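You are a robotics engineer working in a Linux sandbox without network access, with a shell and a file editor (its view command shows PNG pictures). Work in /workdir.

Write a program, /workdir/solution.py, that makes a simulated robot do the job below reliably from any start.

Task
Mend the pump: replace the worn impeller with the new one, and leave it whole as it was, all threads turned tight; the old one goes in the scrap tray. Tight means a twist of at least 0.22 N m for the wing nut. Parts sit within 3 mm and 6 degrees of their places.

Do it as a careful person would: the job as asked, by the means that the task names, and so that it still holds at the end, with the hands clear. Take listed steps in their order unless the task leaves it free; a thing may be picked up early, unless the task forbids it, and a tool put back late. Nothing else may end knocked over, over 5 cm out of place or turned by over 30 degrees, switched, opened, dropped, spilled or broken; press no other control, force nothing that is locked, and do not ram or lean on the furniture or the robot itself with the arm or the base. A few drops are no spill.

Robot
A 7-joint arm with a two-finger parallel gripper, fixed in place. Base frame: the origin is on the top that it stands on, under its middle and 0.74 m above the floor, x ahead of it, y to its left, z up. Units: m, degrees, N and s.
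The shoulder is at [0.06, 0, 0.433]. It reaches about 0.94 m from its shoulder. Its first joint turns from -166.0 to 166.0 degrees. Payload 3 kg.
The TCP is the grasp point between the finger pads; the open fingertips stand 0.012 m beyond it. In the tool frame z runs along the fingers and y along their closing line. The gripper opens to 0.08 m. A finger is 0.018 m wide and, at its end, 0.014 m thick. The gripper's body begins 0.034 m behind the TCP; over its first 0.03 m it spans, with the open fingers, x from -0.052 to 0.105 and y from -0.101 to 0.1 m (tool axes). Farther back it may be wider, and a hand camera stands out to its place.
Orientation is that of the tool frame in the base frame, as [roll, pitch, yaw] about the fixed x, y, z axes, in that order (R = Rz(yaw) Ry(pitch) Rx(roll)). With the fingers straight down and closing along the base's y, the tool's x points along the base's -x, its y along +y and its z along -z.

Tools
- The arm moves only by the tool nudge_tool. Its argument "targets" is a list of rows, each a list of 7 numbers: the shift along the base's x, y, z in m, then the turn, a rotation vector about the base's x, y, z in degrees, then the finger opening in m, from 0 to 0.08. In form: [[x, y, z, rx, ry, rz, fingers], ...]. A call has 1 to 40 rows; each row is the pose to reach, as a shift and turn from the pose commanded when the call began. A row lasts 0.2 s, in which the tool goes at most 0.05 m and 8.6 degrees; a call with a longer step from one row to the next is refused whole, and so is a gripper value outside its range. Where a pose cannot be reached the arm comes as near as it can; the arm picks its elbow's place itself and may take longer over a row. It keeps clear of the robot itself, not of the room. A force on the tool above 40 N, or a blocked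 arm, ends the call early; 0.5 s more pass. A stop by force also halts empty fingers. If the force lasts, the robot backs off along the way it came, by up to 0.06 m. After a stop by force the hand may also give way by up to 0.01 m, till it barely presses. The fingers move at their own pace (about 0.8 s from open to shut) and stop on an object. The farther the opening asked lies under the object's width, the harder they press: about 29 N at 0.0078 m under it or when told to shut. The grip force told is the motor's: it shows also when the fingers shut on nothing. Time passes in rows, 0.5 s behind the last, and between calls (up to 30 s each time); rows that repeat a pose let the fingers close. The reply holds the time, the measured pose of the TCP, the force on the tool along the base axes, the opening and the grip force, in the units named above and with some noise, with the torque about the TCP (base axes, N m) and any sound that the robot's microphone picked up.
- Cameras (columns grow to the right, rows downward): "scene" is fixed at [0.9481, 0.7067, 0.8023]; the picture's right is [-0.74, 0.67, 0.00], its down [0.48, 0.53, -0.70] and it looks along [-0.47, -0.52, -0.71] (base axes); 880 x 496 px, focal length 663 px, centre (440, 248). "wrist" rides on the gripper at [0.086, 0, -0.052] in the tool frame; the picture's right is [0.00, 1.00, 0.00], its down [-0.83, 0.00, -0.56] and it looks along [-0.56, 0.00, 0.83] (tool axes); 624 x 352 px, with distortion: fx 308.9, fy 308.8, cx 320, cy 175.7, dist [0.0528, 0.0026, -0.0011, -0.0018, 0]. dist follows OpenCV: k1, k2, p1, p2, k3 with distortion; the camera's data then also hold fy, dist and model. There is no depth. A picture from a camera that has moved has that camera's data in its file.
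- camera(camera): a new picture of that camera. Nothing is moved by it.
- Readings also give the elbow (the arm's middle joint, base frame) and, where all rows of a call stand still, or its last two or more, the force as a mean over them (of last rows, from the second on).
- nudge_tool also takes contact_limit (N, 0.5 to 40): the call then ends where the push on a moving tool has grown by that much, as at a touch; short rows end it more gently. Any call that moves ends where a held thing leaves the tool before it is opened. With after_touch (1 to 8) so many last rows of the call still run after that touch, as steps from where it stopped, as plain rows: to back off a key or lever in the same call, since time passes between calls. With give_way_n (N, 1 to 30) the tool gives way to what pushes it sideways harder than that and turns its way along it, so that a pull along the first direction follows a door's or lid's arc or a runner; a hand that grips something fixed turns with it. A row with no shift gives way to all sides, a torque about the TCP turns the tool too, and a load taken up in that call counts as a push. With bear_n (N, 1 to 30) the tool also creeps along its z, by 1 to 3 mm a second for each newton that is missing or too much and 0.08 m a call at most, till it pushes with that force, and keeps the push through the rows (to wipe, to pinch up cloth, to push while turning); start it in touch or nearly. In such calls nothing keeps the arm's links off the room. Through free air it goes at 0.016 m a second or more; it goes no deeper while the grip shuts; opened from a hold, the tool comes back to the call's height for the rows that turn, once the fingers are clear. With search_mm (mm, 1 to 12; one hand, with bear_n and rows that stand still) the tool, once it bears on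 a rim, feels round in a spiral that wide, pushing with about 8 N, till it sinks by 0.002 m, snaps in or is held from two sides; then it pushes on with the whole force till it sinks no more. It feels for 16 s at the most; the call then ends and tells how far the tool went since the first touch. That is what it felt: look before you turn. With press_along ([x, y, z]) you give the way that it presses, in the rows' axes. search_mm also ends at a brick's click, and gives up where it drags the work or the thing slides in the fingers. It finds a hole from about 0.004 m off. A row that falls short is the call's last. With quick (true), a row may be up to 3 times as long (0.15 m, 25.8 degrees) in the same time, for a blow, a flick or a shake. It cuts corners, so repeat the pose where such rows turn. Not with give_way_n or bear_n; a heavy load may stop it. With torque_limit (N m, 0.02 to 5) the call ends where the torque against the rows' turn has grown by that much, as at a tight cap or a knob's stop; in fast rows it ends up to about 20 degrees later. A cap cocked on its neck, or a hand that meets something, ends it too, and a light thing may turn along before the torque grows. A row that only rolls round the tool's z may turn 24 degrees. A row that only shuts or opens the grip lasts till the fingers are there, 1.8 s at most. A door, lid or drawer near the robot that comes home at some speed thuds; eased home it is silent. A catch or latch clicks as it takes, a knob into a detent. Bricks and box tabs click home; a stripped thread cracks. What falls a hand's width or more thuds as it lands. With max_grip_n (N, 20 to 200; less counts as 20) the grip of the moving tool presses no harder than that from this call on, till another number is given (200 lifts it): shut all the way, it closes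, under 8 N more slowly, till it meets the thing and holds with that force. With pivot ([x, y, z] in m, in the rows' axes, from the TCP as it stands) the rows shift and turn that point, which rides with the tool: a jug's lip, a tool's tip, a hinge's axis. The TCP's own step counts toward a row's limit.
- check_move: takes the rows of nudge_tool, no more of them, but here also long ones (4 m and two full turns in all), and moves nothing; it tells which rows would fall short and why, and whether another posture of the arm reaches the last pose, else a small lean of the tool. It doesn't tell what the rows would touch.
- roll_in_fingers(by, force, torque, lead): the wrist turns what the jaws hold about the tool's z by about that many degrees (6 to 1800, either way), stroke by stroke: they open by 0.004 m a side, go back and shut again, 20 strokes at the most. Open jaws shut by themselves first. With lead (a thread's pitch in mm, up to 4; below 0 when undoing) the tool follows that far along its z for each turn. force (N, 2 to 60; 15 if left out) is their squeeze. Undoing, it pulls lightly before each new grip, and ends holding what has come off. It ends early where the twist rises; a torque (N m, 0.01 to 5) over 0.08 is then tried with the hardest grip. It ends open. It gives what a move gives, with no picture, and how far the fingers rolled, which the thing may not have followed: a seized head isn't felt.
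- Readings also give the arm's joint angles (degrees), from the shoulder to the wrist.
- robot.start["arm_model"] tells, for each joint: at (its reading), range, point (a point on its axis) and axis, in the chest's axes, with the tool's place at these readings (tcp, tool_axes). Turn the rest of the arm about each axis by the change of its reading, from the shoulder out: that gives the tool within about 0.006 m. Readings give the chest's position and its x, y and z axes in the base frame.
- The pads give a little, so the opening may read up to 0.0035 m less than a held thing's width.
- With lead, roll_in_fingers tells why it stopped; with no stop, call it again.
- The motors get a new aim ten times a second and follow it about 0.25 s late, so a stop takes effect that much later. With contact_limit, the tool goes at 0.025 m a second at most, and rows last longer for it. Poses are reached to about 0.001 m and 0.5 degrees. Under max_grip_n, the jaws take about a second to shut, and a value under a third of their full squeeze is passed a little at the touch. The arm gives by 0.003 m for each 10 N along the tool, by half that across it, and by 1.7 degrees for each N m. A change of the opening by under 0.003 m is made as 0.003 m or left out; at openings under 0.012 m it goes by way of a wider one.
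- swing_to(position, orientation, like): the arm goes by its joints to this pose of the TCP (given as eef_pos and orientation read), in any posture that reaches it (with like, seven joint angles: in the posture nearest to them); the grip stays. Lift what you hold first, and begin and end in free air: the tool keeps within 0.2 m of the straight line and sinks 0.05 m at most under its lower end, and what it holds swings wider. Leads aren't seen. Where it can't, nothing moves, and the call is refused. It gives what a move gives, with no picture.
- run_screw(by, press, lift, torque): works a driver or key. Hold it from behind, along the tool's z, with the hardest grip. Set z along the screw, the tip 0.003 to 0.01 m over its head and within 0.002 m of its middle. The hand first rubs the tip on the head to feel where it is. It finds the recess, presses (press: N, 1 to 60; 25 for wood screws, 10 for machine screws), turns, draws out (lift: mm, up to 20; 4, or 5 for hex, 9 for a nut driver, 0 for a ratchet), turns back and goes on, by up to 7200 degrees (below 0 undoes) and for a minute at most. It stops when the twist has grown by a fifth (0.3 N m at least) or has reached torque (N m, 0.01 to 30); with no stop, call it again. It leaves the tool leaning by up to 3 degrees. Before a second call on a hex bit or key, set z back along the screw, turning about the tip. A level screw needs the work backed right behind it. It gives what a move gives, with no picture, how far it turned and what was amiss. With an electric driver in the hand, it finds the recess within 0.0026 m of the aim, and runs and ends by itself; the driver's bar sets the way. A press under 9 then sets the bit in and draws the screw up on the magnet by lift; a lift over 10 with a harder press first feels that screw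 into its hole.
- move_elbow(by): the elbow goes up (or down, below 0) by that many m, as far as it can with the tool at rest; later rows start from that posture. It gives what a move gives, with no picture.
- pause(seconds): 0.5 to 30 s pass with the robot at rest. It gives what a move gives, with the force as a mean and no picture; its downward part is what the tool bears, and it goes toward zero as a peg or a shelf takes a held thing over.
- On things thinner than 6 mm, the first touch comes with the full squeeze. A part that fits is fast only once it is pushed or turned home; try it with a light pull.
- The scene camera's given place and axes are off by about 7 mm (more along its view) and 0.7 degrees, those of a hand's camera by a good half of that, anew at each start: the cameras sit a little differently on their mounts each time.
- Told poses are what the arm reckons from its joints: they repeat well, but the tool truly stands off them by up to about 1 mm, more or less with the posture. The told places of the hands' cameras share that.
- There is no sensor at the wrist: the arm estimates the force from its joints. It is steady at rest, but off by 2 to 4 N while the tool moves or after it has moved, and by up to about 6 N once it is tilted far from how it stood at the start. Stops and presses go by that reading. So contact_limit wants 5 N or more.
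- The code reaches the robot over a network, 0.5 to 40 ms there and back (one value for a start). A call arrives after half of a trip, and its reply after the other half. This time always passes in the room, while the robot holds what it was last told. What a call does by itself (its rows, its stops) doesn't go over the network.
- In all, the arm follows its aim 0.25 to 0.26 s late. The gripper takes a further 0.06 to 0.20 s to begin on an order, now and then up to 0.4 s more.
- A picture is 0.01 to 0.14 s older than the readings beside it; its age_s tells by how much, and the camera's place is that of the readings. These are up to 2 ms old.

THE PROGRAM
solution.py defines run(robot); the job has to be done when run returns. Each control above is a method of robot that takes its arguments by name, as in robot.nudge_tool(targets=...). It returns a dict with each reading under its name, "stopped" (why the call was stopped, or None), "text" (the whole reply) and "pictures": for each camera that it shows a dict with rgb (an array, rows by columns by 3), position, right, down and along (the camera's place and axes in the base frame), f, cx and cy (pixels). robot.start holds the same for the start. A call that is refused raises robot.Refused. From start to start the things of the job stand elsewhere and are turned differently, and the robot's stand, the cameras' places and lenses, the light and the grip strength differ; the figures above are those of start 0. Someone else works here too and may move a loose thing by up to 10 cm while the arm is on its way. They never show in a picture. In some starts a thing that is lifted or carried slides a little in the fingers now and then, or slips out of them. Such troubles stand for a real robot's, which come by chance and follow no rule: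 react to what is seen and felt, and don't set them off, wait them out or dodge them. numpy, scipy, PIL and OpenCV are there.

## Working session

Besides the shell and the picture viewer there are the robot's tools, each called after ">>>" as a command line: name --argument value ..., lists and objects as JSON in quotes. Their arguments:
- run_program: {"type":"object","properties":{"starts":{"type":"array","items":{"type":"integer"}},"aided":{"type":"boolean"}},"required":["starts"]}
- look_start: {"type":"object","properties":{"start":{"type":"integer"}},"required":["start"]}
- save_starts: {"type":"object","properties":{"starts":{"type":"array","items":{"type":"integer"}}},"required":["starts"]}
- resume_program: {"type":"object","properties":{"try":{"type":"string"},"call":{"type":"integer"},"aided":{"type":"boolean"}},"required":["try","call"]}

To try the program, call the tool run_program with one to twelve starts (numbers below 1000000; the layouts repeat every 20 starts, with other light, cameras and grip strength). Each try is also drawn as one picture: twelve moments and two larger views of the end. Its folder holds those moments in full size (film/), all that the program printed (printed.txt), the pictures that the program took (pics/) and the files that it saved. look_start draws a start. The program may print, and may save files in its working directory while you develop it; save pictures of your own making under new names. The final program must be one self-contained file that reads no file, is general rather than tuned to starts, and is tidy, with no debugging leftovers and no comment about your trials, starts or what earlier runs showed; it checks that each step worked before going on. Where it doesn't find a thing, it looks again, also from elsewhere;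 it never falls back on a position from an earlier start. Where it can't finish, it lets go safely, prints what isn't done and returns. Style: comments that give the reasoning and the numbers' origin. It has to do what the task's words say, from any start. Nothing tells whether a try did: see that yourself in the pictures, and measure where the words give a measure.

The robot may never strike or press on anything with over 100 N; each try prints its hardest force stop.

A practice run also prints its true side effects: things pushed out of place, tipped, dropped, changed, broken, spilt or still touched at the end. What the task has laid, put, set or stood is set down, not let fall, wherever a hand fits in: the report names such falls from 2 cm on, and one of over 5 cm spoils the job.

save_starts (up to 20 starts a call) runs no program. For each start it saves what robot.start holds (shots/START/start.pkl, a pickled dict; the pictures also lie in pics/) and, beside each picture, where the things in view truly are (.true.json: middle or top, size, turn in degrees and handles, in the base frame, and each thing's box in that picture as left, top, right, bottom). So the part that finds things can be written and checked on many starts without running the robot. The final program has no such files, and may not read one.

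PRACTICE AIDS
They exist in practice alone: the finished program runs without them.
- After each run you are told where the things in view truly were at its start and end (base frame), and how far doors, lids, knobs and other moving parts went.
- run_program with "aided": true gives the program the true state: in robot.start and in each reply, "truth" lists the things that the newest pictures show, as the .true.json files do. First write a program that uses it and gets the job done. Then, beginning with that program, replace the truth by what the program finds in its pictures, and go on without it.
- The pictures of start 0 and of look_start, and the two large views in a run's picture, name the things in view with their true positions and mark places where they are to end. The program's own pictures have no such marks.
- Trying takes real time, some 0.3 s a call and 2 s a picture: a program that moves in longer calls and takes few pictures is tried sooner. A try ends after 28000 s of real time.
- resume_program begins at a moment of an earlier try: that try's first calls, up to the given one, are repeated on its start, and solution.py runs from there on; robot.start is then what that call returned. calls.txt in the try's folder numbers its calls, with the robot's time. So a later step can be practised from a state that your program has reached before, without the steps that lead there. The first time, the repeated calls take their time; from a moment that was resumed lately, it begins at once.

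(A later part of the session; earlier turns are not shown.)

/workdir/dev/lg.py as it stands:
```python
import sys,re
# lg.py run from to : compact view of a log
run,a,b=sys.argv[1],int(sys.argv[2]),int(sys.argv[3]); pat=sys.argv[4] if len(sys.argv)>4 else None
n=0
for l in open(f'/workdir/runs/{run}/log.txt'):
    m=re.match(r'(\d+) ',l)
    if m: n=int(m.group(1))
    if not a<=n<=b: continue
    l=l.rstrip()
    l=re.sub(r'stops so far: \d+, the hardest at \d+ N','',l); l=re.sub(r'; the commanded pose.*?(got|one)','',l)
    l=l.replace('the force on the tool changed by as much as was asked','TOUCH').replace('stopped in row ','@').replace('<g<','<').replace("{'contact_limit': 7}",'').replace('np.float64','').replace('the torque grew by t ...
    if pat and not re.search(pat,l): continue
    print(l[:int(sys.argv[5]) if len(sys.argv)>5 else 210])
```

>>> run_program --starts '[20,22,23,25,26,28,29,30,31,32,35,38]' --aided true

```text
start 20: the program ran to its end; ended at 970 s after 607 calls; force stops 2, the hardest at 40 N; side effects: none; picture: runs/015_start20/film.png
truly, at the start (base frame, m): new impeller middle [0.493, 0.064, 0.01], turned -174.0 degrees; impeller cup middle [0.48, 0.17, 0.076], turned 180.0 degrees; clamp yoke middle [0.48, 0.156, 0.105], turned 180.0 degrees; wing nut middle [0.48, 0.114, 0.109], turned 180.0 degrees; wing nut middle [0.529, 0.198, 0.109], turned 180.0 degrees; wing nut middle [0.432, 0.198, 0.109], turned 180.0 degrees; pump scrap top [0.81, 0.15, 0.004], turned 180.0 degrees; wire spool middle [0.418, -0.377, 0.323], turned -125.0 degrees; wire spool middle [0.34, -0.377, 0.323], turned 139.0 degrees; pump leaflet middle [0.409, -0.127, 0.133], turned -167.0 degrees; penetrating oil can middle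 [0.62, -0.39, 0.381], turned 0.0 degrees
truly, at the end (base frame, m): impeller cup middle [0.48, 0.17, 0.076], turned -102.0 degrees; clamp yoke middle [0.479, 0.155, 0.105], turned 180.0 degrees; wing nut middle [0.645, 0.285, 0.009], turned -41.0 degrees; wing nut middle [0.529, 0.198, 0.11], turned -26.0 degrees; wing nut middle [0.432, 0.198, 0.112], turned 139.0 degrees; worn impeller middle [0.814, 0.153, 0.014], turned 101.0 degrees; pump scrap top [0.811, 0.15, 0.004], turned 180.0 degrees; pump leaflet middle [0.409, -0.127, 0.133], turned -167.0 degrees
Stopped: the second wing nut is not between the fingers. Not done: tighten the second wing nut; tighten the third wing nut.

start 22: the program ran to its end; ended at 1175 s after 771 calls; force stops 0; side effects: none; picture: runs/015_start22/film.png
truly, at the start (base frame, m): new impeller middle [0.283, 0.202, 0.01], turned -150.0 degrees; impeller cup middle [0.48, 0.07, 0.076], turned 180.0 degrees; clamp yoke middle [0.48, 0.056, 0.105], turned 180.0 degrees; wing nut middle [0.48, 0.014, 0.109], turned 180.0 degrees; wing nut middle [0.529, 0.098, 0.109], turned 180.0 degrees; wing nut middle [0.432, 0.098, 0.109], turned 180.0 degrees; pump scrap top [0.81, 0.05, 0.004], turned 180.0 degrees; pump leaflet middle [0.485, -0.239, 0.133], turned 173.0 degrees; wire spool middle [0.418, -0.477, 0.323], turned -125.0 degrees; wire spool middle [0.34, -0.477, 0.323], turned 139.0 degrees; penetrating oil can middle [0.62, -0.49, 0.381], turned 0.0 degrees; wire spool middle [0.259, -0.477, 0.323], turned 117.0 degrees
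truly, at the end (base frame, m): impeller cup middle [0.481, 0.07, 0.076], turned 180.0 degrees; clamp yoke middle [0.48, 0.056, 0.104], turned -179.0 degrees; wing nut middle [0.48, 0.014, 0.109], turned 132.0 degrees; wing nut middle [0.529, 0.098, 0.109], turned -42.0 degrees; wing nut middle [0.432, 0.098, 0.109], turned -169.0 degrees; worn impeller middle [0.81, 0.047, 0.014], turned 153.0 degrees; pump scrap top [0.811, 0.05, 0.004], turned 180.0 degrees; pump leaflet middle [0.485, -0.239, 0.133], turned 173.0 degrees; scrap tray middle [0.811, 0.05, 0.015], turned 180.0 degrees
The pump is mended.

start 23: the program ran to its end; ended at 405 s after 248 calls; force stops 0; side effects: pump yoke is still touched; picture: runs/015_start23/film.png
truly, at the start (base frame, m): new impeller middle [0.484, -0.076, 0.01], turned -50.0 degrees; impeller cup middle [0.43, 0.12, 0.076], turned 180.0 degrees; clamp yoke middle [0.43, 0.106, 0.105], turned 180.0 degrees; wing nut middle [0.43, 0.064, 0.109], turned 180.0 degrees; wing nut middle [0.479, 0.148, 0.109], turned 180.0 degrees; wing nut middle [0.382, 0.148, 0.109], turned 180.0 degrees; pump scrap top [0.76, 0.1, 0.004], turned 180.0 degrees
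truly, at the end (base frame, m): new impeller middle [0.484, -0.076, 0.01], turned -50.0 degrees; impeller cup middle [0.43, 0.12, 0.076], turned 180.0 degrees; clamp yoke middle [0.43, 0.105, 0.14], turned 180.0 degrees; wing nut middle [0.631, 0.209, 0.009], turned -47.0 degrees; wing nut middle [0.63, 0.134, 0.009], turned -54.0 degrees; wing nut middle [0.63, 0.049, 0.009], turned -63.0 degrees; pump scrap top [0.76, 0.1, 0.004], turned 180.0 degrees; scrap tray middle [0.76, 0.1, 0.015], turned 180.0 degrees; pump leaflet middle [0.47, -0.241, 0.133], turned 178.0 degrees
Stopped: there is no room for the yoke on the bench. Not done: take off the yoke; take off the cup; put the worn impeller in the scrap tray; fit the new impeller; fit the cup; fit the yoke; tighten the first wing nut; tighten the second wing nut; tighten the third wing nut.
The hand could not be taken clear: there is no room for the yoke on the bench.

start 25: the program ran to its end; ended at 1153 s after 741 calls; force stops 0; side effects: none; picture: runs/015_start25/film.png
truly, at the start (base frame, m): new impeller middle [0.277, 0.025, 0.01], turned 138.0 degrees; impeller cup middle [0.48, 0.07, 0.076], turned 180.0 degrees; clamp yoke middle [0.48, 0.056, 0.105], turned 180.0 degrees; wing nut middle [0.48, 0.014, 0.109], turned -180.0 degrees; wing nut middle [0.528, 0.098, 0.109], turned -180.0 degrees; wing nut middle [0.432, 0.098, 0.109], turned -180.0 degrees; pump scrap top [0.81, 0.05, 0.004], turned 180.0 degrees; pump leaflet middle [0.587, -0.254, 0.133], turned -173.0 degrees
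truly, at the end (base frame, m): impeller cup middle [0.48, 0.07, 0.076], turned 180.0 degrees; clamp yoke middle [0.481, 0.055, 0.104], turned -180.0 degrees; wing nut middle [0.48, 0.014, 0.109], turned -54.0 degrees; wing nut middle [0.528, 0.098, 0.109], turned -26.0 degrees; wing nut middle [0.432, 0.098, 0.109], turned 141.0 degrees; worn impeller middle [0.809, 0.051, 0.014], turned 154.0 degrees; pump scrap top [0.811, 0.05, 0.004], turned 180.0 degrees; pump leaflet middle [0.587, -0.254, 0.133], turned -173.0 degrees; scrap tray middle [0.811, 0.05, 0.015], turned 180.0 degrees
The pump is mended.

start 26: the program ran to its end; ended at 547 s after 342 calls; force stops 0; side effects: none; picture: runs/015_start26/film.png
truly, at the start (base frame, m): new impeller middle [0.34, 0.243, 0.01], turned 87.0 degrees; impeller cup middle [0.29, 0.389, 0.076], turned -135.0 degrees; clamp yoke middle [0.3, 0.379, 0.105], turned -135.0 degrees; wing nut middle [0.329, 0.349, 0.109], turned -135.0 degrees; wing nut middle [0.304, 0.443, 0.109], turned -135.0 degrees; wing nut middle [0.236, 0.374, 0.109], turned -135.0 degrees; pump scrap top [0.537, 0.608, 0.004], turned -135.0 degrees; pump leaflet middle [0.534, 0.176, 0.133], turned -125.0 degrees; penetrating oil can middle [0.785, 0.092, 0.381], turned 45.0 degrees
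truly, at the end (base frame, m): new impeller middle [0.34, 0.243, 0.01], turned 87.0 degrees; impeller cup middle [0.371, 0.584, 0.016], turned -133.0 degrees; clamp yoke middle [0.502, 0.427, 0.012], turned -150.0 degrees; wing nut middle [0.3, 0.562, 0.009], turned 29.0 degrees; wing nut middle [0.427, 0.534, 0.009], turned -11.0 degrees; wing nut middle [0.389, 0.651, 0.009], turned -4.0 degrees; worn impeller middle [0.416, 0.339, 0.01], turned -32.0 degrees; pump scrap top [0.537, 0.608, 0.004], turned -135.0 degrees; pump leaflet middle [0.534, 0.176, 0.133], turned -125.0 degrees; scrap tray middle [0.537, 0.608, 0.015], turned -135.0 degrees
Stopped: the worn impeller could not be set down in the tray. Not done: put the worn impeller in the scrap tray; fit the new impeller; fit the cup; fit the yoke; tighten the first wing nut; tighten the second wing nut; tighten the third wing nut.

start 28: the program ran to its end; ended at 1154 s after 755 calls; force stops 0; side effects: none; picture: runs/015_start28/film.png
truly, at the start (base frame, m): new impeller middle [0.267, 0.219, 0.01], turned 6.0 degrees; impeller cup middle [0.48, 0.17, 0.076], turned 180.0 degrees; clamp yoke middle [0.48, 0.156, 0.105], turned 180.0 degrees; wing nut middle [0.48, 0.114, 0.109], turned 180.0 degrees; wing nut middle [0.529, 0.198, 0.109], turned 180.0 degrees; wing nut middle [0.432, 0.198, 0.109], turned 180.0 degrees; pump scrap top [0.81, 0.15, 0.004], turned 180.0 degrees; pump leaflet middle [0.517, -0.121, 0.133], turned 165.0 degrees; wire spool middle [0.418, -0.377, 0.323], turned -125.0 degrees; wire spool middle [0.34, -0.377, 0.323], turned 139.0 degrees; penetrating oil can middle [0.62, -0.39, 0.381], turned 0.0 degrees; wire spool middle [0.259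, -0.377, 0.323], turned 117.0 degrees; wire spool middle [0.183, -0.377, 0.323], turned 158.0 degrees
truly, at the end (base frame, m): impeller cup middle [0.48, 0.17, 0.076], turned 180.0 degrees; clamp yoke middle [0.481, 0.155, 0.104], turned 180.0 degrees; wing nut middle [0.48, 0.114, 0.109], turned 138.0 degrees; wing nut middle [0.529, 0.198, 0.109], turned -20.0 degrees; wing nut middle [0.432, 0.198, 0.109], turned -166.0 degrees; worn impeller middle [0.807, 0.148, 0.014], turned 101.0 degrees; pump scrap top [0.811, 0.15, 0.004], turned -180.0 degrees; pump leaflet middle [0.517, -0.121, 0.133], turned 165.0 degrees; scrap tray middle [0.811, 0.15, 0.015], turned -180.0 degrees
The pump is mended.

start 29: the program ran to its end; ended at 1142 s after 750 calls; force stops 0; side effects: none; picture: runs/015_start29/film.png
truly, at the start (base frame, m): new impeller middle [0.348, 0.394, 0.01], turned 94.0 degrees; impeller cup middle [0.219, 0.46, 0.076], turned -135.0 degrees; clamp yoke middle [0.229, 0.45, 0.105], turned -135.0 degrees; wing nut middle [0.259, 0.42, 0.109], turned -135.0 degrees; wing nut middle [0.234, 0.514, 0.109], turned -135.0 degrees; wing nut middle [0.165, 0.445, 0.109], turned -135.0 degrees; pump scrap top [0.467, 0.679, 0.004], turned -135.0 degrees; pump leaflet middle [0.432, 0.222, 0.133], turned -129.0 degrees
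truly, at the end (base frame, m): impeller cup middle [0.219, 0.46, 0.076], turned -135.0 degrees; clamp yoke middle [0.23, 0.45, 0.104], turned -135.0 degrees; wing nut middle [0.259, 0.42, 0.109], turned 179.0 degrees; wing nut middle [0.234, 0.514, 0.109], turned 12.0 degrees; wing nut middle [0.165, 0.445, 0.109], turned 30.0 degrees; worn impeller middle [0.452, 0.668, 0.014], turned 150.0 degrees; pump scrap top [0.467, 0.679, 0.004], turned -135.0 degrees; pump leaflet middle [0.432, 0.222, 0.133], turned -129.0 degrees; scrap tray middle [0.467, 0.679, 0.015], turned -135.0 degrees
The pump is mended.

start 30: the program ran to its end; ended at 1207 s after 788 calls; force stops 2, the hardest at 40 N; side effects: none; picture: runs/015_start30/film.png
truly, at the start (base frame, m): new impeller middle [0.447, 0.304, 0.01], turned 4.0 degrees; impeller cup middle [0.48, 0.17, 0.076], turned 180.0 degrees; clamp yoke middle [0.48, 0.156, 0.105], turned 180.0 degrees; wing nut middle [0.48, 0.114, 0.109], turned 180.0 degrees; wing nut middle [0.529, 0.198, 0.109], turned 180.0 degrees; wing nut middle [0.432, 0.198, 0.109], turned 180.0 degrees; pump scrap top [0.81, 0.15, 0.004], turned 180.0 degrees; pump leaflet middle [0.507, -0.125, 0.133], turned -169.0 degrees; scrap tray middle [0.81, 0.15, 0.015], turned 180.0 degrees
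truly, at the end (base frame, m): impeller cup middle [0.48, 0.17, 0.076], turned 90.0 degrees; clamp yoke middle [0.481, 0.156, 0.104], turned 180.0 degrees; wing nut middle [0.48, 0.114, 0.109], turned 9.0 degrees; wing nut middle [0.529, 0.198, 0.109], turned 26.0 degrees; wing nut middle [0.432, 0.198, 0.109], turned 151.0 degrees; worn impeller middle [0.809, 0.148, 0.014], turned 101.0 degrees; pump scrap top [0.811, 0.15, 0.004], turned 180.0 degrees; pump leaflet middle [0.507, -0.125, 0.133], turned -169.0 degrees; scrap tray middle [0.811, 0.15, 0.015], turned 180.0 degrees
The pump is mended.

start 31: the program ran to its end; ended at 927 s after 591 calls; force stops 2, the hardest at 56 N; side effects: none; picture: runs/015_start31/film.png
truly, at the start (base frame, m): new impeller middle [0.194, 0.269, 0.01], turned -36.0 degrees; impeller cup middle [0.48, 0.17, 0.076], turned 180.0 degrees; clamp yoke middle [0.48, 0.156, 0.105], turned 180.0 degrees; wing nut middle [0.48, 0.114, 0.109], turned 180.0 degrees; wing nut middle [0.529, 0.198, 0.109], turned 180.0 degrees; wing nut middle [0.432, 0.198, 0.109], turned 180.0 degrees; pump scrap top [0.81, 0.15, 0.004], turned 180.0 degrees; pump leaflet middle [0.538, -0.073, 0.133], turned 177.0 degrees; scrap tray middle [0.81, 0.15, 0.015], turned 180.0 degrees
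truly, at the end (base frame, m): impeller cup middle [0.481, 0.17, 0.076], turned -180.0 degrees; clamp yoke middle [0.481, 0.155, 0.105], turned 180.0 degrees; wing nut middle [0.37, 0.285, 0.009], turned -39.0 degrees; wing nut middle [0.529, 0.198, 0.109], turned -26.0 degrees; wing nut middle [0.432, 0.198, 0.113], turned -41.0 degrees; worn impeller middle [0.815, 0.147, 0.014], turned 101.0 degrees; pump scrap top [0.811, 0.15, 0.004], turned 180.0 degrees; pump leaflet middle [0.538, -0.073, 0.133], turned 177.0 degrees
Stopped: the second wing nut is not between the fingers. Not done: tighten the second wing nut; tighten the third wing nut.

start 32: the program ran to its end; ended at 924 s after 576 calls; force stops 1, the hardest at 40 N; side effects: none; picture: runs/015_start32/film.png
truly, at the start (base frame, m): new impeller middle [0.265, -0.348, 0.01], turned -117.0 degrees; impeller cup middle [0.389, -0.29, 0.076], turned 135.0 degrees; clamp yoke middle [0.379, -0.3, 0.105], turned 135.0 degrees; wing nut middle [0.349, -0.33, 0.109], turned 135.0 degrees; wing nut middle [0.443, -0.304, 0.109], turned 135.0 degrees; wing nut middle [0.374, -0.236, 0.109], turned 135.0 degrees; pump scrap top [0.608, -0.537, 0.004], turned 135.0 degrees; wire spool middle [-0.042, -0.633, 0.323], turned -170.0 degrees; wire spool middle [-0.097, -0.578, 0.323], turned 94.0 degrees; wire spool middle [-0.153, -0.521, 0.323], turned 72.0 degrees; penetrating oil can middle [0.092, -0.785, 0.381], turned -45.0 degrees; pump leaflet middle [0.264, -0.568, 0.133], turned 131.0 degrees; lid middle [0.092, -0.785, 0.453], turned -45.0 degrees; swaging press lever middle [-0.049, -0.855, 0.446], turned to -0.0 degrees (shut 0.0, open 100.0)
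truly, at the end (base frame, m): impeller cup middle [0.389, -0.29, 0.076], turned 135.0 degrees; clamp yoke middle [0.379, -0.301, 0.105], turned 135.0 degrees; wing nut middle [0.515, -0.566, 0.009], turned 46.0 degrees; wing nut middle [0.443, -0.304, 0.11], turned -68.0 degrees; wing nut middle [0.374, -0.236, 0.112], turned -60.0 degrees; worn impeller middle [0.608, -0.541, 0.014], turned 105.0 degrees; pump scrap top [0.609, -0.538, 0.004], turned 135.0 degrees; pump leaflet middle [0.264, -0.568, 0.133], turned 131.0 degrees
truly, parts that move: swaging press lever turns from 0 (shut) to 100 (open) degrees: -0 at the start, -0 to -0 on the way, -0 at the end
Stopped: the second wing nut is not between the fingers. Not done: tighten the second wing nut; tighten the third wing nut.

start 35: the program ran to its end; ended at 565 s after 347 calls; force stops 0; side effects: none; picture: runs/015_start35/film.png
truly, at the start (base frame, m): new impeller middle [0.064, -0.23, 0.01], turned 173.0 degrees; impeller cup middle [0.07, -0.48, 0.076], turned 90.0 degrees; clamp yoke middle [0.056, -0.48, 0.105], turned 90.0 degrees; wing nut middle [0.014, -0.48, 0.109], turned 90.0 degrees; wing nut middle [0.098, -0.528, 0.109], turned 90.0 degrees; wing nut middle [0.098, -0.431, 0.109], turned 90.0 degrees; pump scrap top [0.05, -0.81, 0.004], turned 90.0 degrees; pump leaflet middle [-0.174, -0.433, 0.133], turned 94.0 degrees
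truly, at the end (base frame, m): new impeller middle [0.185, -0.481, 0.01], turned -60.0 degrees; clamp yoke middle [0.136, -0.683, 0.012], turned 98.0 degrees; wing nut middle [0.195, -0.596, 0.009], turned -98.0 degrees; pump leaflet middle [-0.174, -0.433, 0.133], turned 94.0 degrees; scrap tray middle [0.05, -0.81, 0.015], turned 90.0 degrees
Stopped: the arm did not get to its place. Not done: fit the new impeller; fit the cup; fit the yoke; tighten the first wing nut; tighten the second wing nut; tighten the third wing nut.

start 38: the program ran to its end; ended at 1144 s after 754 calls; force stops 0; side effects: none; picture: runs/015_start38/film.png
truly, at the start (base frame, m): new impeller middle [0.235, 0.107, 0.01], turned 137.0 degrees; impeller cup middle [0.43, 0.17, 0.076], turned 180.0 degrees; clamp yoke middle [0.43, 0.156, 0.105], turned 180.0 degrees; wing nut middle [0.43, 0.114, 0.109], turned 180.0 degrees; wing nut middle [0.479, 0.198, 0.109], turned 180.0 degrees; wing nut middle [0.382, 0.198, 0.109], turned 180.0 degrees; pump scrap top [0.76, 0.15, 0.004], turned 180.0 degrees
truly, at the end (base frame, m): impeller cup middle [0.431, 0.17, 0.076], turned 180.0 degrees; clamp yoke middle [0.43, 0.156, 0.104], turned 180.0 degrees; wing nut middle [0.43, 0.114, 0.109], turned 9.0 degrees; wing nut middle [0.479, 0.198, 0.109], turned -17.0 degrees; wing nut middle [0.382, 0.198, 0.109], turned 152.0 degrees; worn impeller middle [0.757, 0.148, 0.014], turned 102.0 degrees; pump scrap top [0.761, 0.15, 0.004], turned -180.0 degrees; pump leaflet middle [0.558, -0.14, 0.133], turned 161.0 degrees; scrap tray middle [0.761, 0.15, 0.015], turned -180.0 degrees
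The pump is mended.
```

```bash
cd /workdir; for s in 20 31 32; do echo "== $s"; python dev/lg.py 015_start$s 0 2000 '' 175 | grep -v '>> close_on' | tail -14; done
```

```text
== 20
594 952s regrip<run_down<do_up [431.7, 197.6, 114.2] y51.1 l-0 F [2, 2, -1] T -0.03 w42.2 j [149, 0, 7, -23]  
595 954s jaws<close_on<regrip<run_down [431.7, 197.6, 114.2] y51.1 l0 F [1, 2, 0] T -0.07 w14.3 j [149, 0, 7, -22]  
596 955s roll<run_down<do_up [431.4, 197.9, 114.0] y-17.2 l-0 F [0, 2, 0] T 0.08 w14.2 j [148, 24, 8, 27] {'torque_limit': 0.45} 
597 956s jaws<regrip<run_down<do_up [431.5, 197.9, 114.0] y-17.1 l-0 F [0, 1, 0] T 0.08 w42.2 j [148, 24, 8, 27]  
598 958s roll<regrip<run_down<do_up [431.6, 198.2, 114.2] y163.0 l0 F [1, 0, 2] T 0.01 w42.2 j [146, -38, 11, -106]  
599 960s jaws<close_on<regrip<run_down [431.5, 198.2, 114.1] y162.9 l0 F [1, 0, 2] T 0.02 w14.2 j [146, -38, 11, -106]  
600 962s roll<run_down<do_up [432.0, 197.9, 113.7] y-17.4 l-0 F [3, -1, 0] T -0.1 w14.2 j [148, 25, 8, 26] {'torque_limit': 0.45} 
601 963s jaws<regrip<run_down<do_up [431.7, 198.0, 113.4] y-16.9 l-0 F [0, 0, -1] T -0.08 w42.2 j [148, 25, 8, 26]  
602 964s roll<regrip<run_down<do_up [430.7, 198.1, 113.6] y56.8 l-0 F [0, 0, 0] T -0.09 w42.2 j [149, -3, 7, -26]   @5: the force on the tool passed its limit at 40 N (the rea
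603 965s regrip<run_down<do_up [431.5, 197.2, 114.4] y56.6 l-0 F [0, 0, 0] T -0.05 w42.2 j [149, -2, 7, -26]  
604 967s jaws<close_on<regrip<run_down [431.4, 197.3, 114.3] y56.6 l-0 F [0, 0, 0] T -0.06 w32.3 j [149, -2, 7, -26]  
605 968s jaws<let_go<stand_back [431.4, 197.3, 114.3] y56.6 l-0 F [0, 0, 0] T -0.06 w42.3 j [149, -2, 7, -26]  
606 969s rise<let_go<stand_back [431.6, 197.2, 164.1] y56.7 l-0 F [1, 1, -2] T -0.09 w42.3 j [151, -1, 15, -27]  
607 970s rise<stand_back [430.9, 197.1, 249.8] y56.6 l-0 F [1, -1, -1] T -0.04 w42.3 j [152, 0, 29, -29]  
== 31
578 909s regrip<run_down<do_up [432.2, 196.5, 114.3] y64.4 l-0 F [-1, 2, -1] T 0.0 w42.4 j [149, 1, 7, -37]  
579 910s jaws<close_on<regrip<run_down [432.1, 196.8, 114.3] y64.4 l-0 F [1, 2, -1] T 0.07 w14.5 j [149, 1, 7, -37]  
580 912s roll<run_down<do_up [431.6, 197.1, 114.2] y-17.2 l0 F [-4, 2, 0] T 0.12 w14.3 j [147, 29, 9, 22] {'torque_limit': 0.45} 
581 913s jaws<regrip<run_down<do_up [432.4, 196.7, 114.4] y-17.0 l-0 F [-1, 1, 0] T 0.02 w42.2 j [147, 29, 9, 22]  
582 915s roll<regrip<run_down<do_up [432.0, 196.2, 114.2] y163.2 l0 F [-2, 0, 0] T 0.04 w42.2 j [147, -34, 10, -109]  
583 917s jaws<close_on<regrip<run_down [432.3, 196.6, 114.3] y162.8 l0 F [0, 2, -1] T 0.06 w14.3 j [147, -33, 10, -109]  
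584 919s roll<run_down<do_up [431.9, 196.9, 113.9] y-17.6 l-0 F [-2, 3, 0] T 0.18 w14.3 j [147, 30, 9, 22] {'torque_limit': 0.45} 
585 920s jaws<regrip<run_down<do_up [432.8, 196.6, 114.0] y-17.1 l-0 F [0, 2, -1] T -0.01 w42.2 j [147, 29, 9, 22]  
586 922s roll<regrip<run_down<do_up [431.6, 196.0, 113.0] y42.6 l0 F [-1, 1, 1] T -0.02 w42.2 j [149, 7, 8, -20]   @4: the force on the tool passed its limit at 40 N (the read
587 922s regrip<run_down<do_up [433.2, 196.8, 114.5] y42.5 l-0 F [1, 1, -1] T -0.07 w42.2 j [149, 7, 7, -20]  
588 924s jaws<close_on<regrip<run_down [432.7, 197.3, 114.6] y42.6 l-0 F [0, 1, -1] T -0.09 w32.8 j [149, 7, 7, -20]  
589 925s jaws<let_go<stand_back [432.7, 197.3, 114.5] y42.6 l-0 F [1, 1, -1] T -0.1 w42.6 j [149, 7, 7, -20]  
590 926s rise<let_go<stand_back [432.5, 196.7, 164.6] y42.6 l-0 F [-1, 0, -1] T 0.03 w42.6 j [151, 5, 15, -18]  
591 927s rise<stand_back [432.6, 196.1, 250.5] y42.6 l-0 F [0, 0, -1] T 0.08 w42.6 j [152, 0, 29, -14]  
== 32
563 906s regrip<run_down<do_up [374.4, -235.7, 114.1] y98.1 l-0 F [-1, 1, -2] T 0.19 w42.3 j [153, -11, 5, -126]
564 907s jaws<close_on<regrip<run_down [374.6, -235.6, 114.0] y98.6 l-0 F [-1, 1, -1] T 0.2 w14.3 j [153, -11, 5, -126]
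565 909s roll<run_down<do_up [374.5, -234.5, 113.6] y-82.2 l0 F [1, 3, -1] T 0.19 w14.3 j [149, 52, 11, 6] {'torque_limit': 0.45}
566 910s jaws<regrip<run_down<do_up [374.0, -235.7, 113.6] y-82.2 l0 F [1, 1, -1] T 0.24 w42.3 j [149, 52, 11, 6]
567 913s roll<regrip<run_down<do_up [374.5, -235.0, 113.5] y97.8 l-0 F [0, 0, 0] T 0.27 w42.3 j [153, -10, 5, -127]
568 914s jaws<close_on<regrip<run_down [374.6, -235.2, 113.4] y97.8 l-0 F [1, 0, 1] T 0.26 w14.3 j [153, -10, 5, -127]
569 916s roll<run_down<do_up [374.6, -235.2, 113.0] y-82.1 l-0 F [1, 1, 0] T 0.06 w14.3 j [149, 52, 10, 6] {'torque_limit': 0.45}
570 917s jaws<regrip<run_down<do_up [374.8, -235.1, 113.2] y-82.1 l-0 F [0, 1, 0] T 0.03 w42.3 j [149, 52, 10, 6]
571 919s roll<regrip<run_down<do_up [375.1, -235.0, 113.4] y15.4 l0 F [1, -1, 1] T 0.07 w42.3 j [153, 21, 5, -68]   @6: the force on the tool passed its limit at 40 N (the rea
572 920s regrip<run_down<do_up [373.5, -235.4, 114.2] y15.2 l0 F [1, 0, 0] T 0.12 w42.3 j [153, 21, 5, -68]  
573 921s jaws<close_on<regrip<run_down [373.5, -235.4, 114.2] y15.2 l0 F [1, 0, 0] T 0.12 w32.1 j [153, 21, 5, -68]  
574 922s jaws<let_go<stand_back [373.5, -235.4, 114.2] y15.2 l0 F [1, 0, 0] T 0.11 w42.1 j [153, 21, 5, -68]  
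575 923s rise<let_go<stand_back [372.8, -235.5, 164.3] y15.2 l0 F [1, -1, -1] T 0.11 w42.1 j [156, 13, 12, -61]  
576 924s rise<stand_back [372.9, -235.6, 250.5] y15.2 l0 F [0, 0, -1] T 0.26 w42.1 j [157, -5, 28, -48]  
```

```bash
cd /workdir && for s in 20 22 23 25 26 28 29 30 31 32 35 38; do echo "== $s"; grep -h 'SLIPPED\|find_again (\|run_down (\|passed its limit\|REFUSED\|blocked\|crack\|thud\|seated (\|bear_n' runs/015_start$s/log.txt | sed 's/stops so far.*//; s/np.float64//g' | cut -c1-150; done; echo; python dev/lg.py 015_start26 300 342 '' 170 | head -24;  python dev/lg.py 015_start35 332 350 '' 190
```

```text
== 20
   >> seated ('new impeller', True, [0.1, 0.4, -0.4], 0.5, 0.6)
   >> seated ('cup', True, [0.0, 0.0, 1.3], 0.0, 0.0)
   >> seated ('yoke', True, [0.6, 0.6, -0.0], 0.0, 0.6)
   >> run_down ('first wing nut', 6.106, 0.57, 0.0152)
593 952s roll<regrip<run_down<do_up [431.6, 197.7, 113.3] y51.3 l1 F [2, 0, 0] T 0.01 w42.2 j [149, 0, 7, -22]  
602 964s roll<regrip<run_down<do_up [430.7, 198.1, 113.6] y56.8 l-0 F [0, 0, 0] T -0.09 w42.2 j [149, -3, 7, -26]  
== 22
   >> seated ('new impeller', True, [0.2, -0.4, -0.5], 0.5, 0.5)
   >> seated ('cup', True, [0.0, 0.0, 0.8], 0.0, 0.0)
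413 659s insert<fit [481.1, 70.3, 114.6] y31.3 l1 F [1, 1, 2] T 0.12 w23.2 j [146, 25, 12, -40] {'bear_n': 8, 'search_mm': 3} the tool went since the 
   >> seated ('yoke', True, [0.1, -0.1, 0.5], 1.0, 0.4)
   >> run_down ('first wing nut', 6.119, 0.56, 0.0147)
   >> run_down ('second wing nut', 6.106, 0.61, 0.0147)
673 1044s start_thread<do_up [480.2, 13.6, 122.4] y-178.1 l0 F [-3, 0, 5] T 0.17 w13.8 j [148, -32, 10, -156] {'bear_n': 6, 'search_mm': 3} the tool w
   >> run_down ('third wing nut', 6.108, 0.57, 0.0147)
== 23
165 262s travel<go<park<take_off [665.2, 19.8, 159.7] y136.8 l0 F [0, 1, 0] T 0.16 w0.0 j [113, -23, 34, -119]  heard: thud stopped in row 11: the hel
   >> SLIPPED
   >> find_again ('second wing nut', '[630.4, 47.7, 0.0] y114.7')
== 25
   >> SLIPPED
   >> find_again ('first wing nut', '[680.3, 70.2, 0.0] y118.7')
   >> seated ('new impeller', True, [-0.1, -0.0, -0.5], 1.5, 2.6)
   >> seated ('cup', True, [0.0, 0.0, 0.7], 0.0, 0.0)
   >> seated ('yoke', True, [0.7, -0.0, 0.0], -0.1, 0.4)
   >> run_down ('first wing nut', 6.076, 0.56, 0.015)
   >> run_down ('second wing nut', 6.129, 0.6, 0.015)
   >> run_down ('third wing nut', 6.129, 0.56, 0.0152)
== 26
== 28
   >> seated ('new impeller', True, [0.6, 0.3, -0.5], 1.2, 1.7)
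   >> seated ('cup', True, [0.0, 0.0, 0.5], 0.0, 0.0)
   >> seated ('yoke', True, [1.0, -0.5, 0.4], -0.0, 0.2)
   >> run_down ('first wing nut', 6.086, 0.56, 0.0148)
   >> run_down ('second wing nut', 6.135, 0.71, 0.0148)
   >> run_down ('third wing nut', 6.127, 0.59, 0.0148)
== 29
   >> seated ('new impeller', True, [0.1, 0.7, -1.2], 0.0, 0.7)
   >> seated ('cup', True, [0.0, 0.0, 0.5], 0.0, 0.0)
   >> seated ('yoke', True, [0.8, 0.8, -0.2], -0.1, 0.1)
   >> run_down ('first wing nut', 6.137, 0.59, 0.0152)
   >> run_down ('second wing nut', 6.097, 0.6, 0.0148)
   >> run_down ('third wing nut', 6.158, 0.61, 0.0148)
== 30
274 452s feel_to<lower<set_down<park [680.4, 221.2, 28.1] y64.7 l0 F [-1, -3, -4] T -0.24 w57.8 j [92, -9, 29, -39] {'contact_limit': 7} 
   >> seated ('new impeller', True, [0.3, 0.9, -0.7], 1.2, 2.1)
   >> seated ('cup', True, [0.0, 0.0, 0.9], 0.0, 0.0)
   >> seated ('yoke', True, [1.2, 0.2, 0.2], -0.2, 0.6)
   >> run_down ('first wing nut', 6.085, 0.64, 0.0149)
579 927s roll<regrip<run_down<do_up [431.8, 197.3, 112.7] y43.0 l0 F [0, -1, -1] T 0.02 w42.2 j [146, 38, 11, -43]  
   >> run_down ('second wing nut', 6.29, 0.6, 0.0149)
   >> run_down ('third wing nut', 6.106, 0.65, 0.0149)
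== 31
   >> seated ('new impeller', True, [0.5, 0.7, -1.0], 0.2, 0.2)
   >> seated ('cup', True, [0.0, 0.0, 0.8], 0.0, 0.0)
   >> seated ('yoke', True, [1.2, 0.2, -0.0], 0.1, 0.4)
   >> run_down ('first wing nut', 6.106, 0.66, 0.0147)
577 908s roll<regrip<run_down<do_up [432.2, 197.4, 113.1] y65.0 l0 F [-1, 2, 0] T -0.08 w42.4 j [149, 0, 7, -36]  
586 922s roll<regrip<run_down<do_up [431.6, 196.0, 113.0] y42.6 l0 F [-1, 1, 1] T -0.02 w42.2 j [149, 7, 8, -20]  
== 32
   >> seated ('new impeller', True, [0.6, -0.2, -0.7], 0.7, 0.6)
   >> seated ('cup', True, [0.0, 0.0, 1.0], 0.0, 0.0)
   >> seated ('yoke', True, [0.6, -1.0, 0.1], -0.0, 0.2)
   >> run_down ('first wing nut', 6.05, 0.58, 0.0148)
571 919s roll<regrip<run_down<do_up [375.1, -235.0, 113.4] y15.4 l0 F [1, -1, 1] T 0.07 w42.3 j [153, 21, 5, -68]  
== 35
== 38
   >> seated ('new impeller', True, [0.6, 0.5, -0.8], -0.2, 0.3)
   >> seated ('cup', True, [0.0, 0.0, 0.5], 0.0, 0.0)
   >> seated ('yoke', True, [0.3, 0.3, 0.0], 0.0, 0.4)
   >> run_down ('first wing nut', 6.083, 0.59, 0.0148)
   >> run_down ('second wing nut', 6.139, 0.61, 0.0148)
   >> run_down ('third wing nut', 6.113, 0.56, 0.0148)

300 482s travel<look_from_above<locate<scrap [417.4, 455.1, 369.0] y52.0 l-0 F [0, 2, -1] T -0.02 w44.9 j [116, 0, 54, 0]
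301 483s travel<look_from_above<locate<scrap [417.2, 455.4, 368.5] y52.1 l-0 F [0, 2, -1] T -0.02 w44.9 j [116, 0, 54, 0]
302 PIC look_from_above<locate<scrap worn impelle(418, 456, 361) y-158.0 t0
   >> locate ('scrap tray', '[541.5, 608.6, 0.0] y44.8')
303 486s travel<go<scrap [552.2, 598.2, 199.8] y140.6 l0 F [0, 1, 0] T -0.04 w44.9 j [60, -8, 60, -86]
304 487s travel<go<scrap [552.1, 598.0, 200.1] y140.5 l0 F [0, 1, 0] T -0.05 w44.9 j [60, -8, 60, -86]
305 PIC scrap worn impelle(552, 599, 193) y-70.0 t0
306 490s rise<travel<look_from_above<locate [552.1, 597.4, 329.8] y140.5 l0 F [0, 0, 0] T 0.0 w44.9 j [56, -8, 73, -86]
307 493s travel<look_from_above<locate<scrap [418.5, 453.5, 368.2] y51.8 l0 F [-1, 0, -1] T 0.03 w44.9 j [116, 0, 54, 0]
308 494s travel<look_from_above<locate<scrap [418.4, 454.1, 368.2] y51.7 l0 F [0, -1, -2] T 0.04 w44.9 j [116, 0, 54, 0]
309 PIC look_from_above<locate<scrap worn impelle(419, 455, 361) y-158.0 t0
   >> locate ('scrap tray', '[541.9, 609.1, 0.0] y44.9')
310 497s travel<go<scrap [552.2, 598.7, 199.4] y140.6 l0 F [1, 0, 1] T 0.04 w44.9 j [60, -10, 60, -85]
311 498s travel<go<scrap [552.1, 598.4, 199.7] y140.5 l0 F [0, 0, 1] T 0.03 w44.9 j [61, -9, 60, -85]
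312 PIC scrap
313 500s rise<travel<look_from_above<locate [552.5, 598.8, 330.6] y140.5 l0 F [1, 1, 1] T -0.03 w44.9 j [56, -9, 73, -86]
314 503s travel<look_from_above<locate<scrap [419.4, 453.9, 368.5] y51.7 l-0 F [0, 1, 1] T 0.15 w44.9 j [116, 0, 54, 0]
315 504s travel<look_from_above<locate<scrap [419.4, 454.0, 368.3] y51.8 l-0 F [0, 1, 1] T 0.12 w44.9 j [116, 0, 54, 0]
316 PIC look_from_above<locate<scrap worn impelle(420, 455, 361) y-158.0 t0
   >> locate ('scrap tray', '[541.7, 609.2, 0.0] y44.7')
317 508s travel<go<scrap [552.2, 598.7, 199.4] y140.6 l0 F [0, 1, -1] T 0.04 w44.9 j [60, -11, 60, -85]
318 508s travel<go<scrap [552.2, 598.6, 200.1] y140.5 l0 F [0, 1, -1] T 0.08 w44.9 j [60, -11, 61, -85]
319 PIC scrap
320 511s rise<travel<look_from_above<locate [552.7, 598.1, 329.4] y140.5 l0 F [0, 1, 0] T 0.01 w44.9 j [56, -10, 73, -85]
332 546s travel<go<park<take [181.7, -476.0, 159.5] y-147.2 l-24 F [1, 1, 1] T -0.07 w44.7 j [104, 164, -32, -80] {'by': 0.2} out of reach, approached as far as the arm can: row 1
333 547s travel<go<park<take [181.8, -476.2, 158.4] y-147.8 l-24 F [0, 0, 1] T -0.14 w44.7 j [104, 164, -32, -79]  out of reach, approached as far as the arm can: row 1 (row 1: joint 5, 6 at
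334 PIC park<take<pick_up new impeller(181, -477, 143) y-57.0 t1 worn impelle(49, -795, 14) y-151.0 t0
335 549s set_down<park<take<pick_up [185.8, -480.2, 41.8] y-150.7 l-24 F [0, 1, 0] T -0.08 w44.7 j [94, 146, -31, -57]
336 552s feel_to<lower<set_down<park [185.2, -480.9, 25.9] y-150.6 l-24 F [1, 0, 3] T -0.12 w44.7 j [93, 146, -30, -56]  @11: TOUCH
337 553s feel_to<lower<set_down<park [185.4, -480.8, 25.9] y-150.6 l-24 F [0, 1, 2] T -0.03 w44.7 j [93, 146, -30, -56]  @3: TOUCH
338 554s jaws<let_go<set_down<park [185.4, -480.8, 25.8] y-150.6 l-24 F [0, 0, 2] T -0.04 w59.7 j [93, 146, -30, -56]
339 555s rise<let_go<set_down<park [185.5, -480.4, 75.7] y-150.6 l-24 F [1, 0, 0] T -0.06 w59.7 j [98, 145, -33, -57]
   >> park ('new impeller', '[185.2, -480.9, 0.0] y179.4')
340 556s jaws<take<pick_up<fit [185.5, -480.5, 75.6] y-150.6 l-24 F [1, 0, 1] T 0.01 w79.7 j [98, 145, -33, -57]
341 557s rise<travel<go<watch [185.3, -480.7, 106.8] y-150.6 l-24 F [1, 0, 0] T -0.15 w79.7 j [98, 163, -32, -73]
342 562s travel<go<watch<take [185.3, -479.5, 106.4] y-20.2 l-7 F [2, 0, 0] T -0.07 w79.7 j [102, 144, -32, -209]  out of reach, approached as far as the arm can: row 19 (row 19: joint 6, 7 
343 562s travel<go<watch<take [185.2, -479.4, 106.2] y-20.2 l-7 F [2, 1, 0] T -0.07 w79.7 j [102, 144, -32, -208] {'by': 0.2} out of reach, approached as far as the arm can: row 1
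344 563s travel<go<watch<take [185.0, -478.8, 106.0] y-18.7 l-7 F [2, 0, 1] T -0.21 w79.7 j [102, 143, -32, -209]  out of reach, approached as far as the arm can: row 1 (row 1: joint 6, 7 at
345 564s travel<go<watch<take [185.1, -478.7, 106.0] y-18.7 l-7 F [2, 0, 1] T -0.21 w79.7 j [102, 143, -32, -209] {'by': 0.2} out of reach, approached as far as the arm can: row 1
346 565s travel<go<watch<take [185.1, -476.7, 104.3] y-15.4 l-6 F [1, 0, 0] T -0.09 w79.7 j [103, 140, -32, -209]  out of reach, approached as far as the arm can: row 1 (row 1: joint 6, 7 at
347 566s rise<stand_back [184.9, -474.7, 123.3] y-15.4 l-7 F [1, 0, 0] T -0.18 w79.7 j [106, 141, -32, -209]  out of reach, approached as far as the arm can: row 1 (row 1: joint 6, 7 at its 
```

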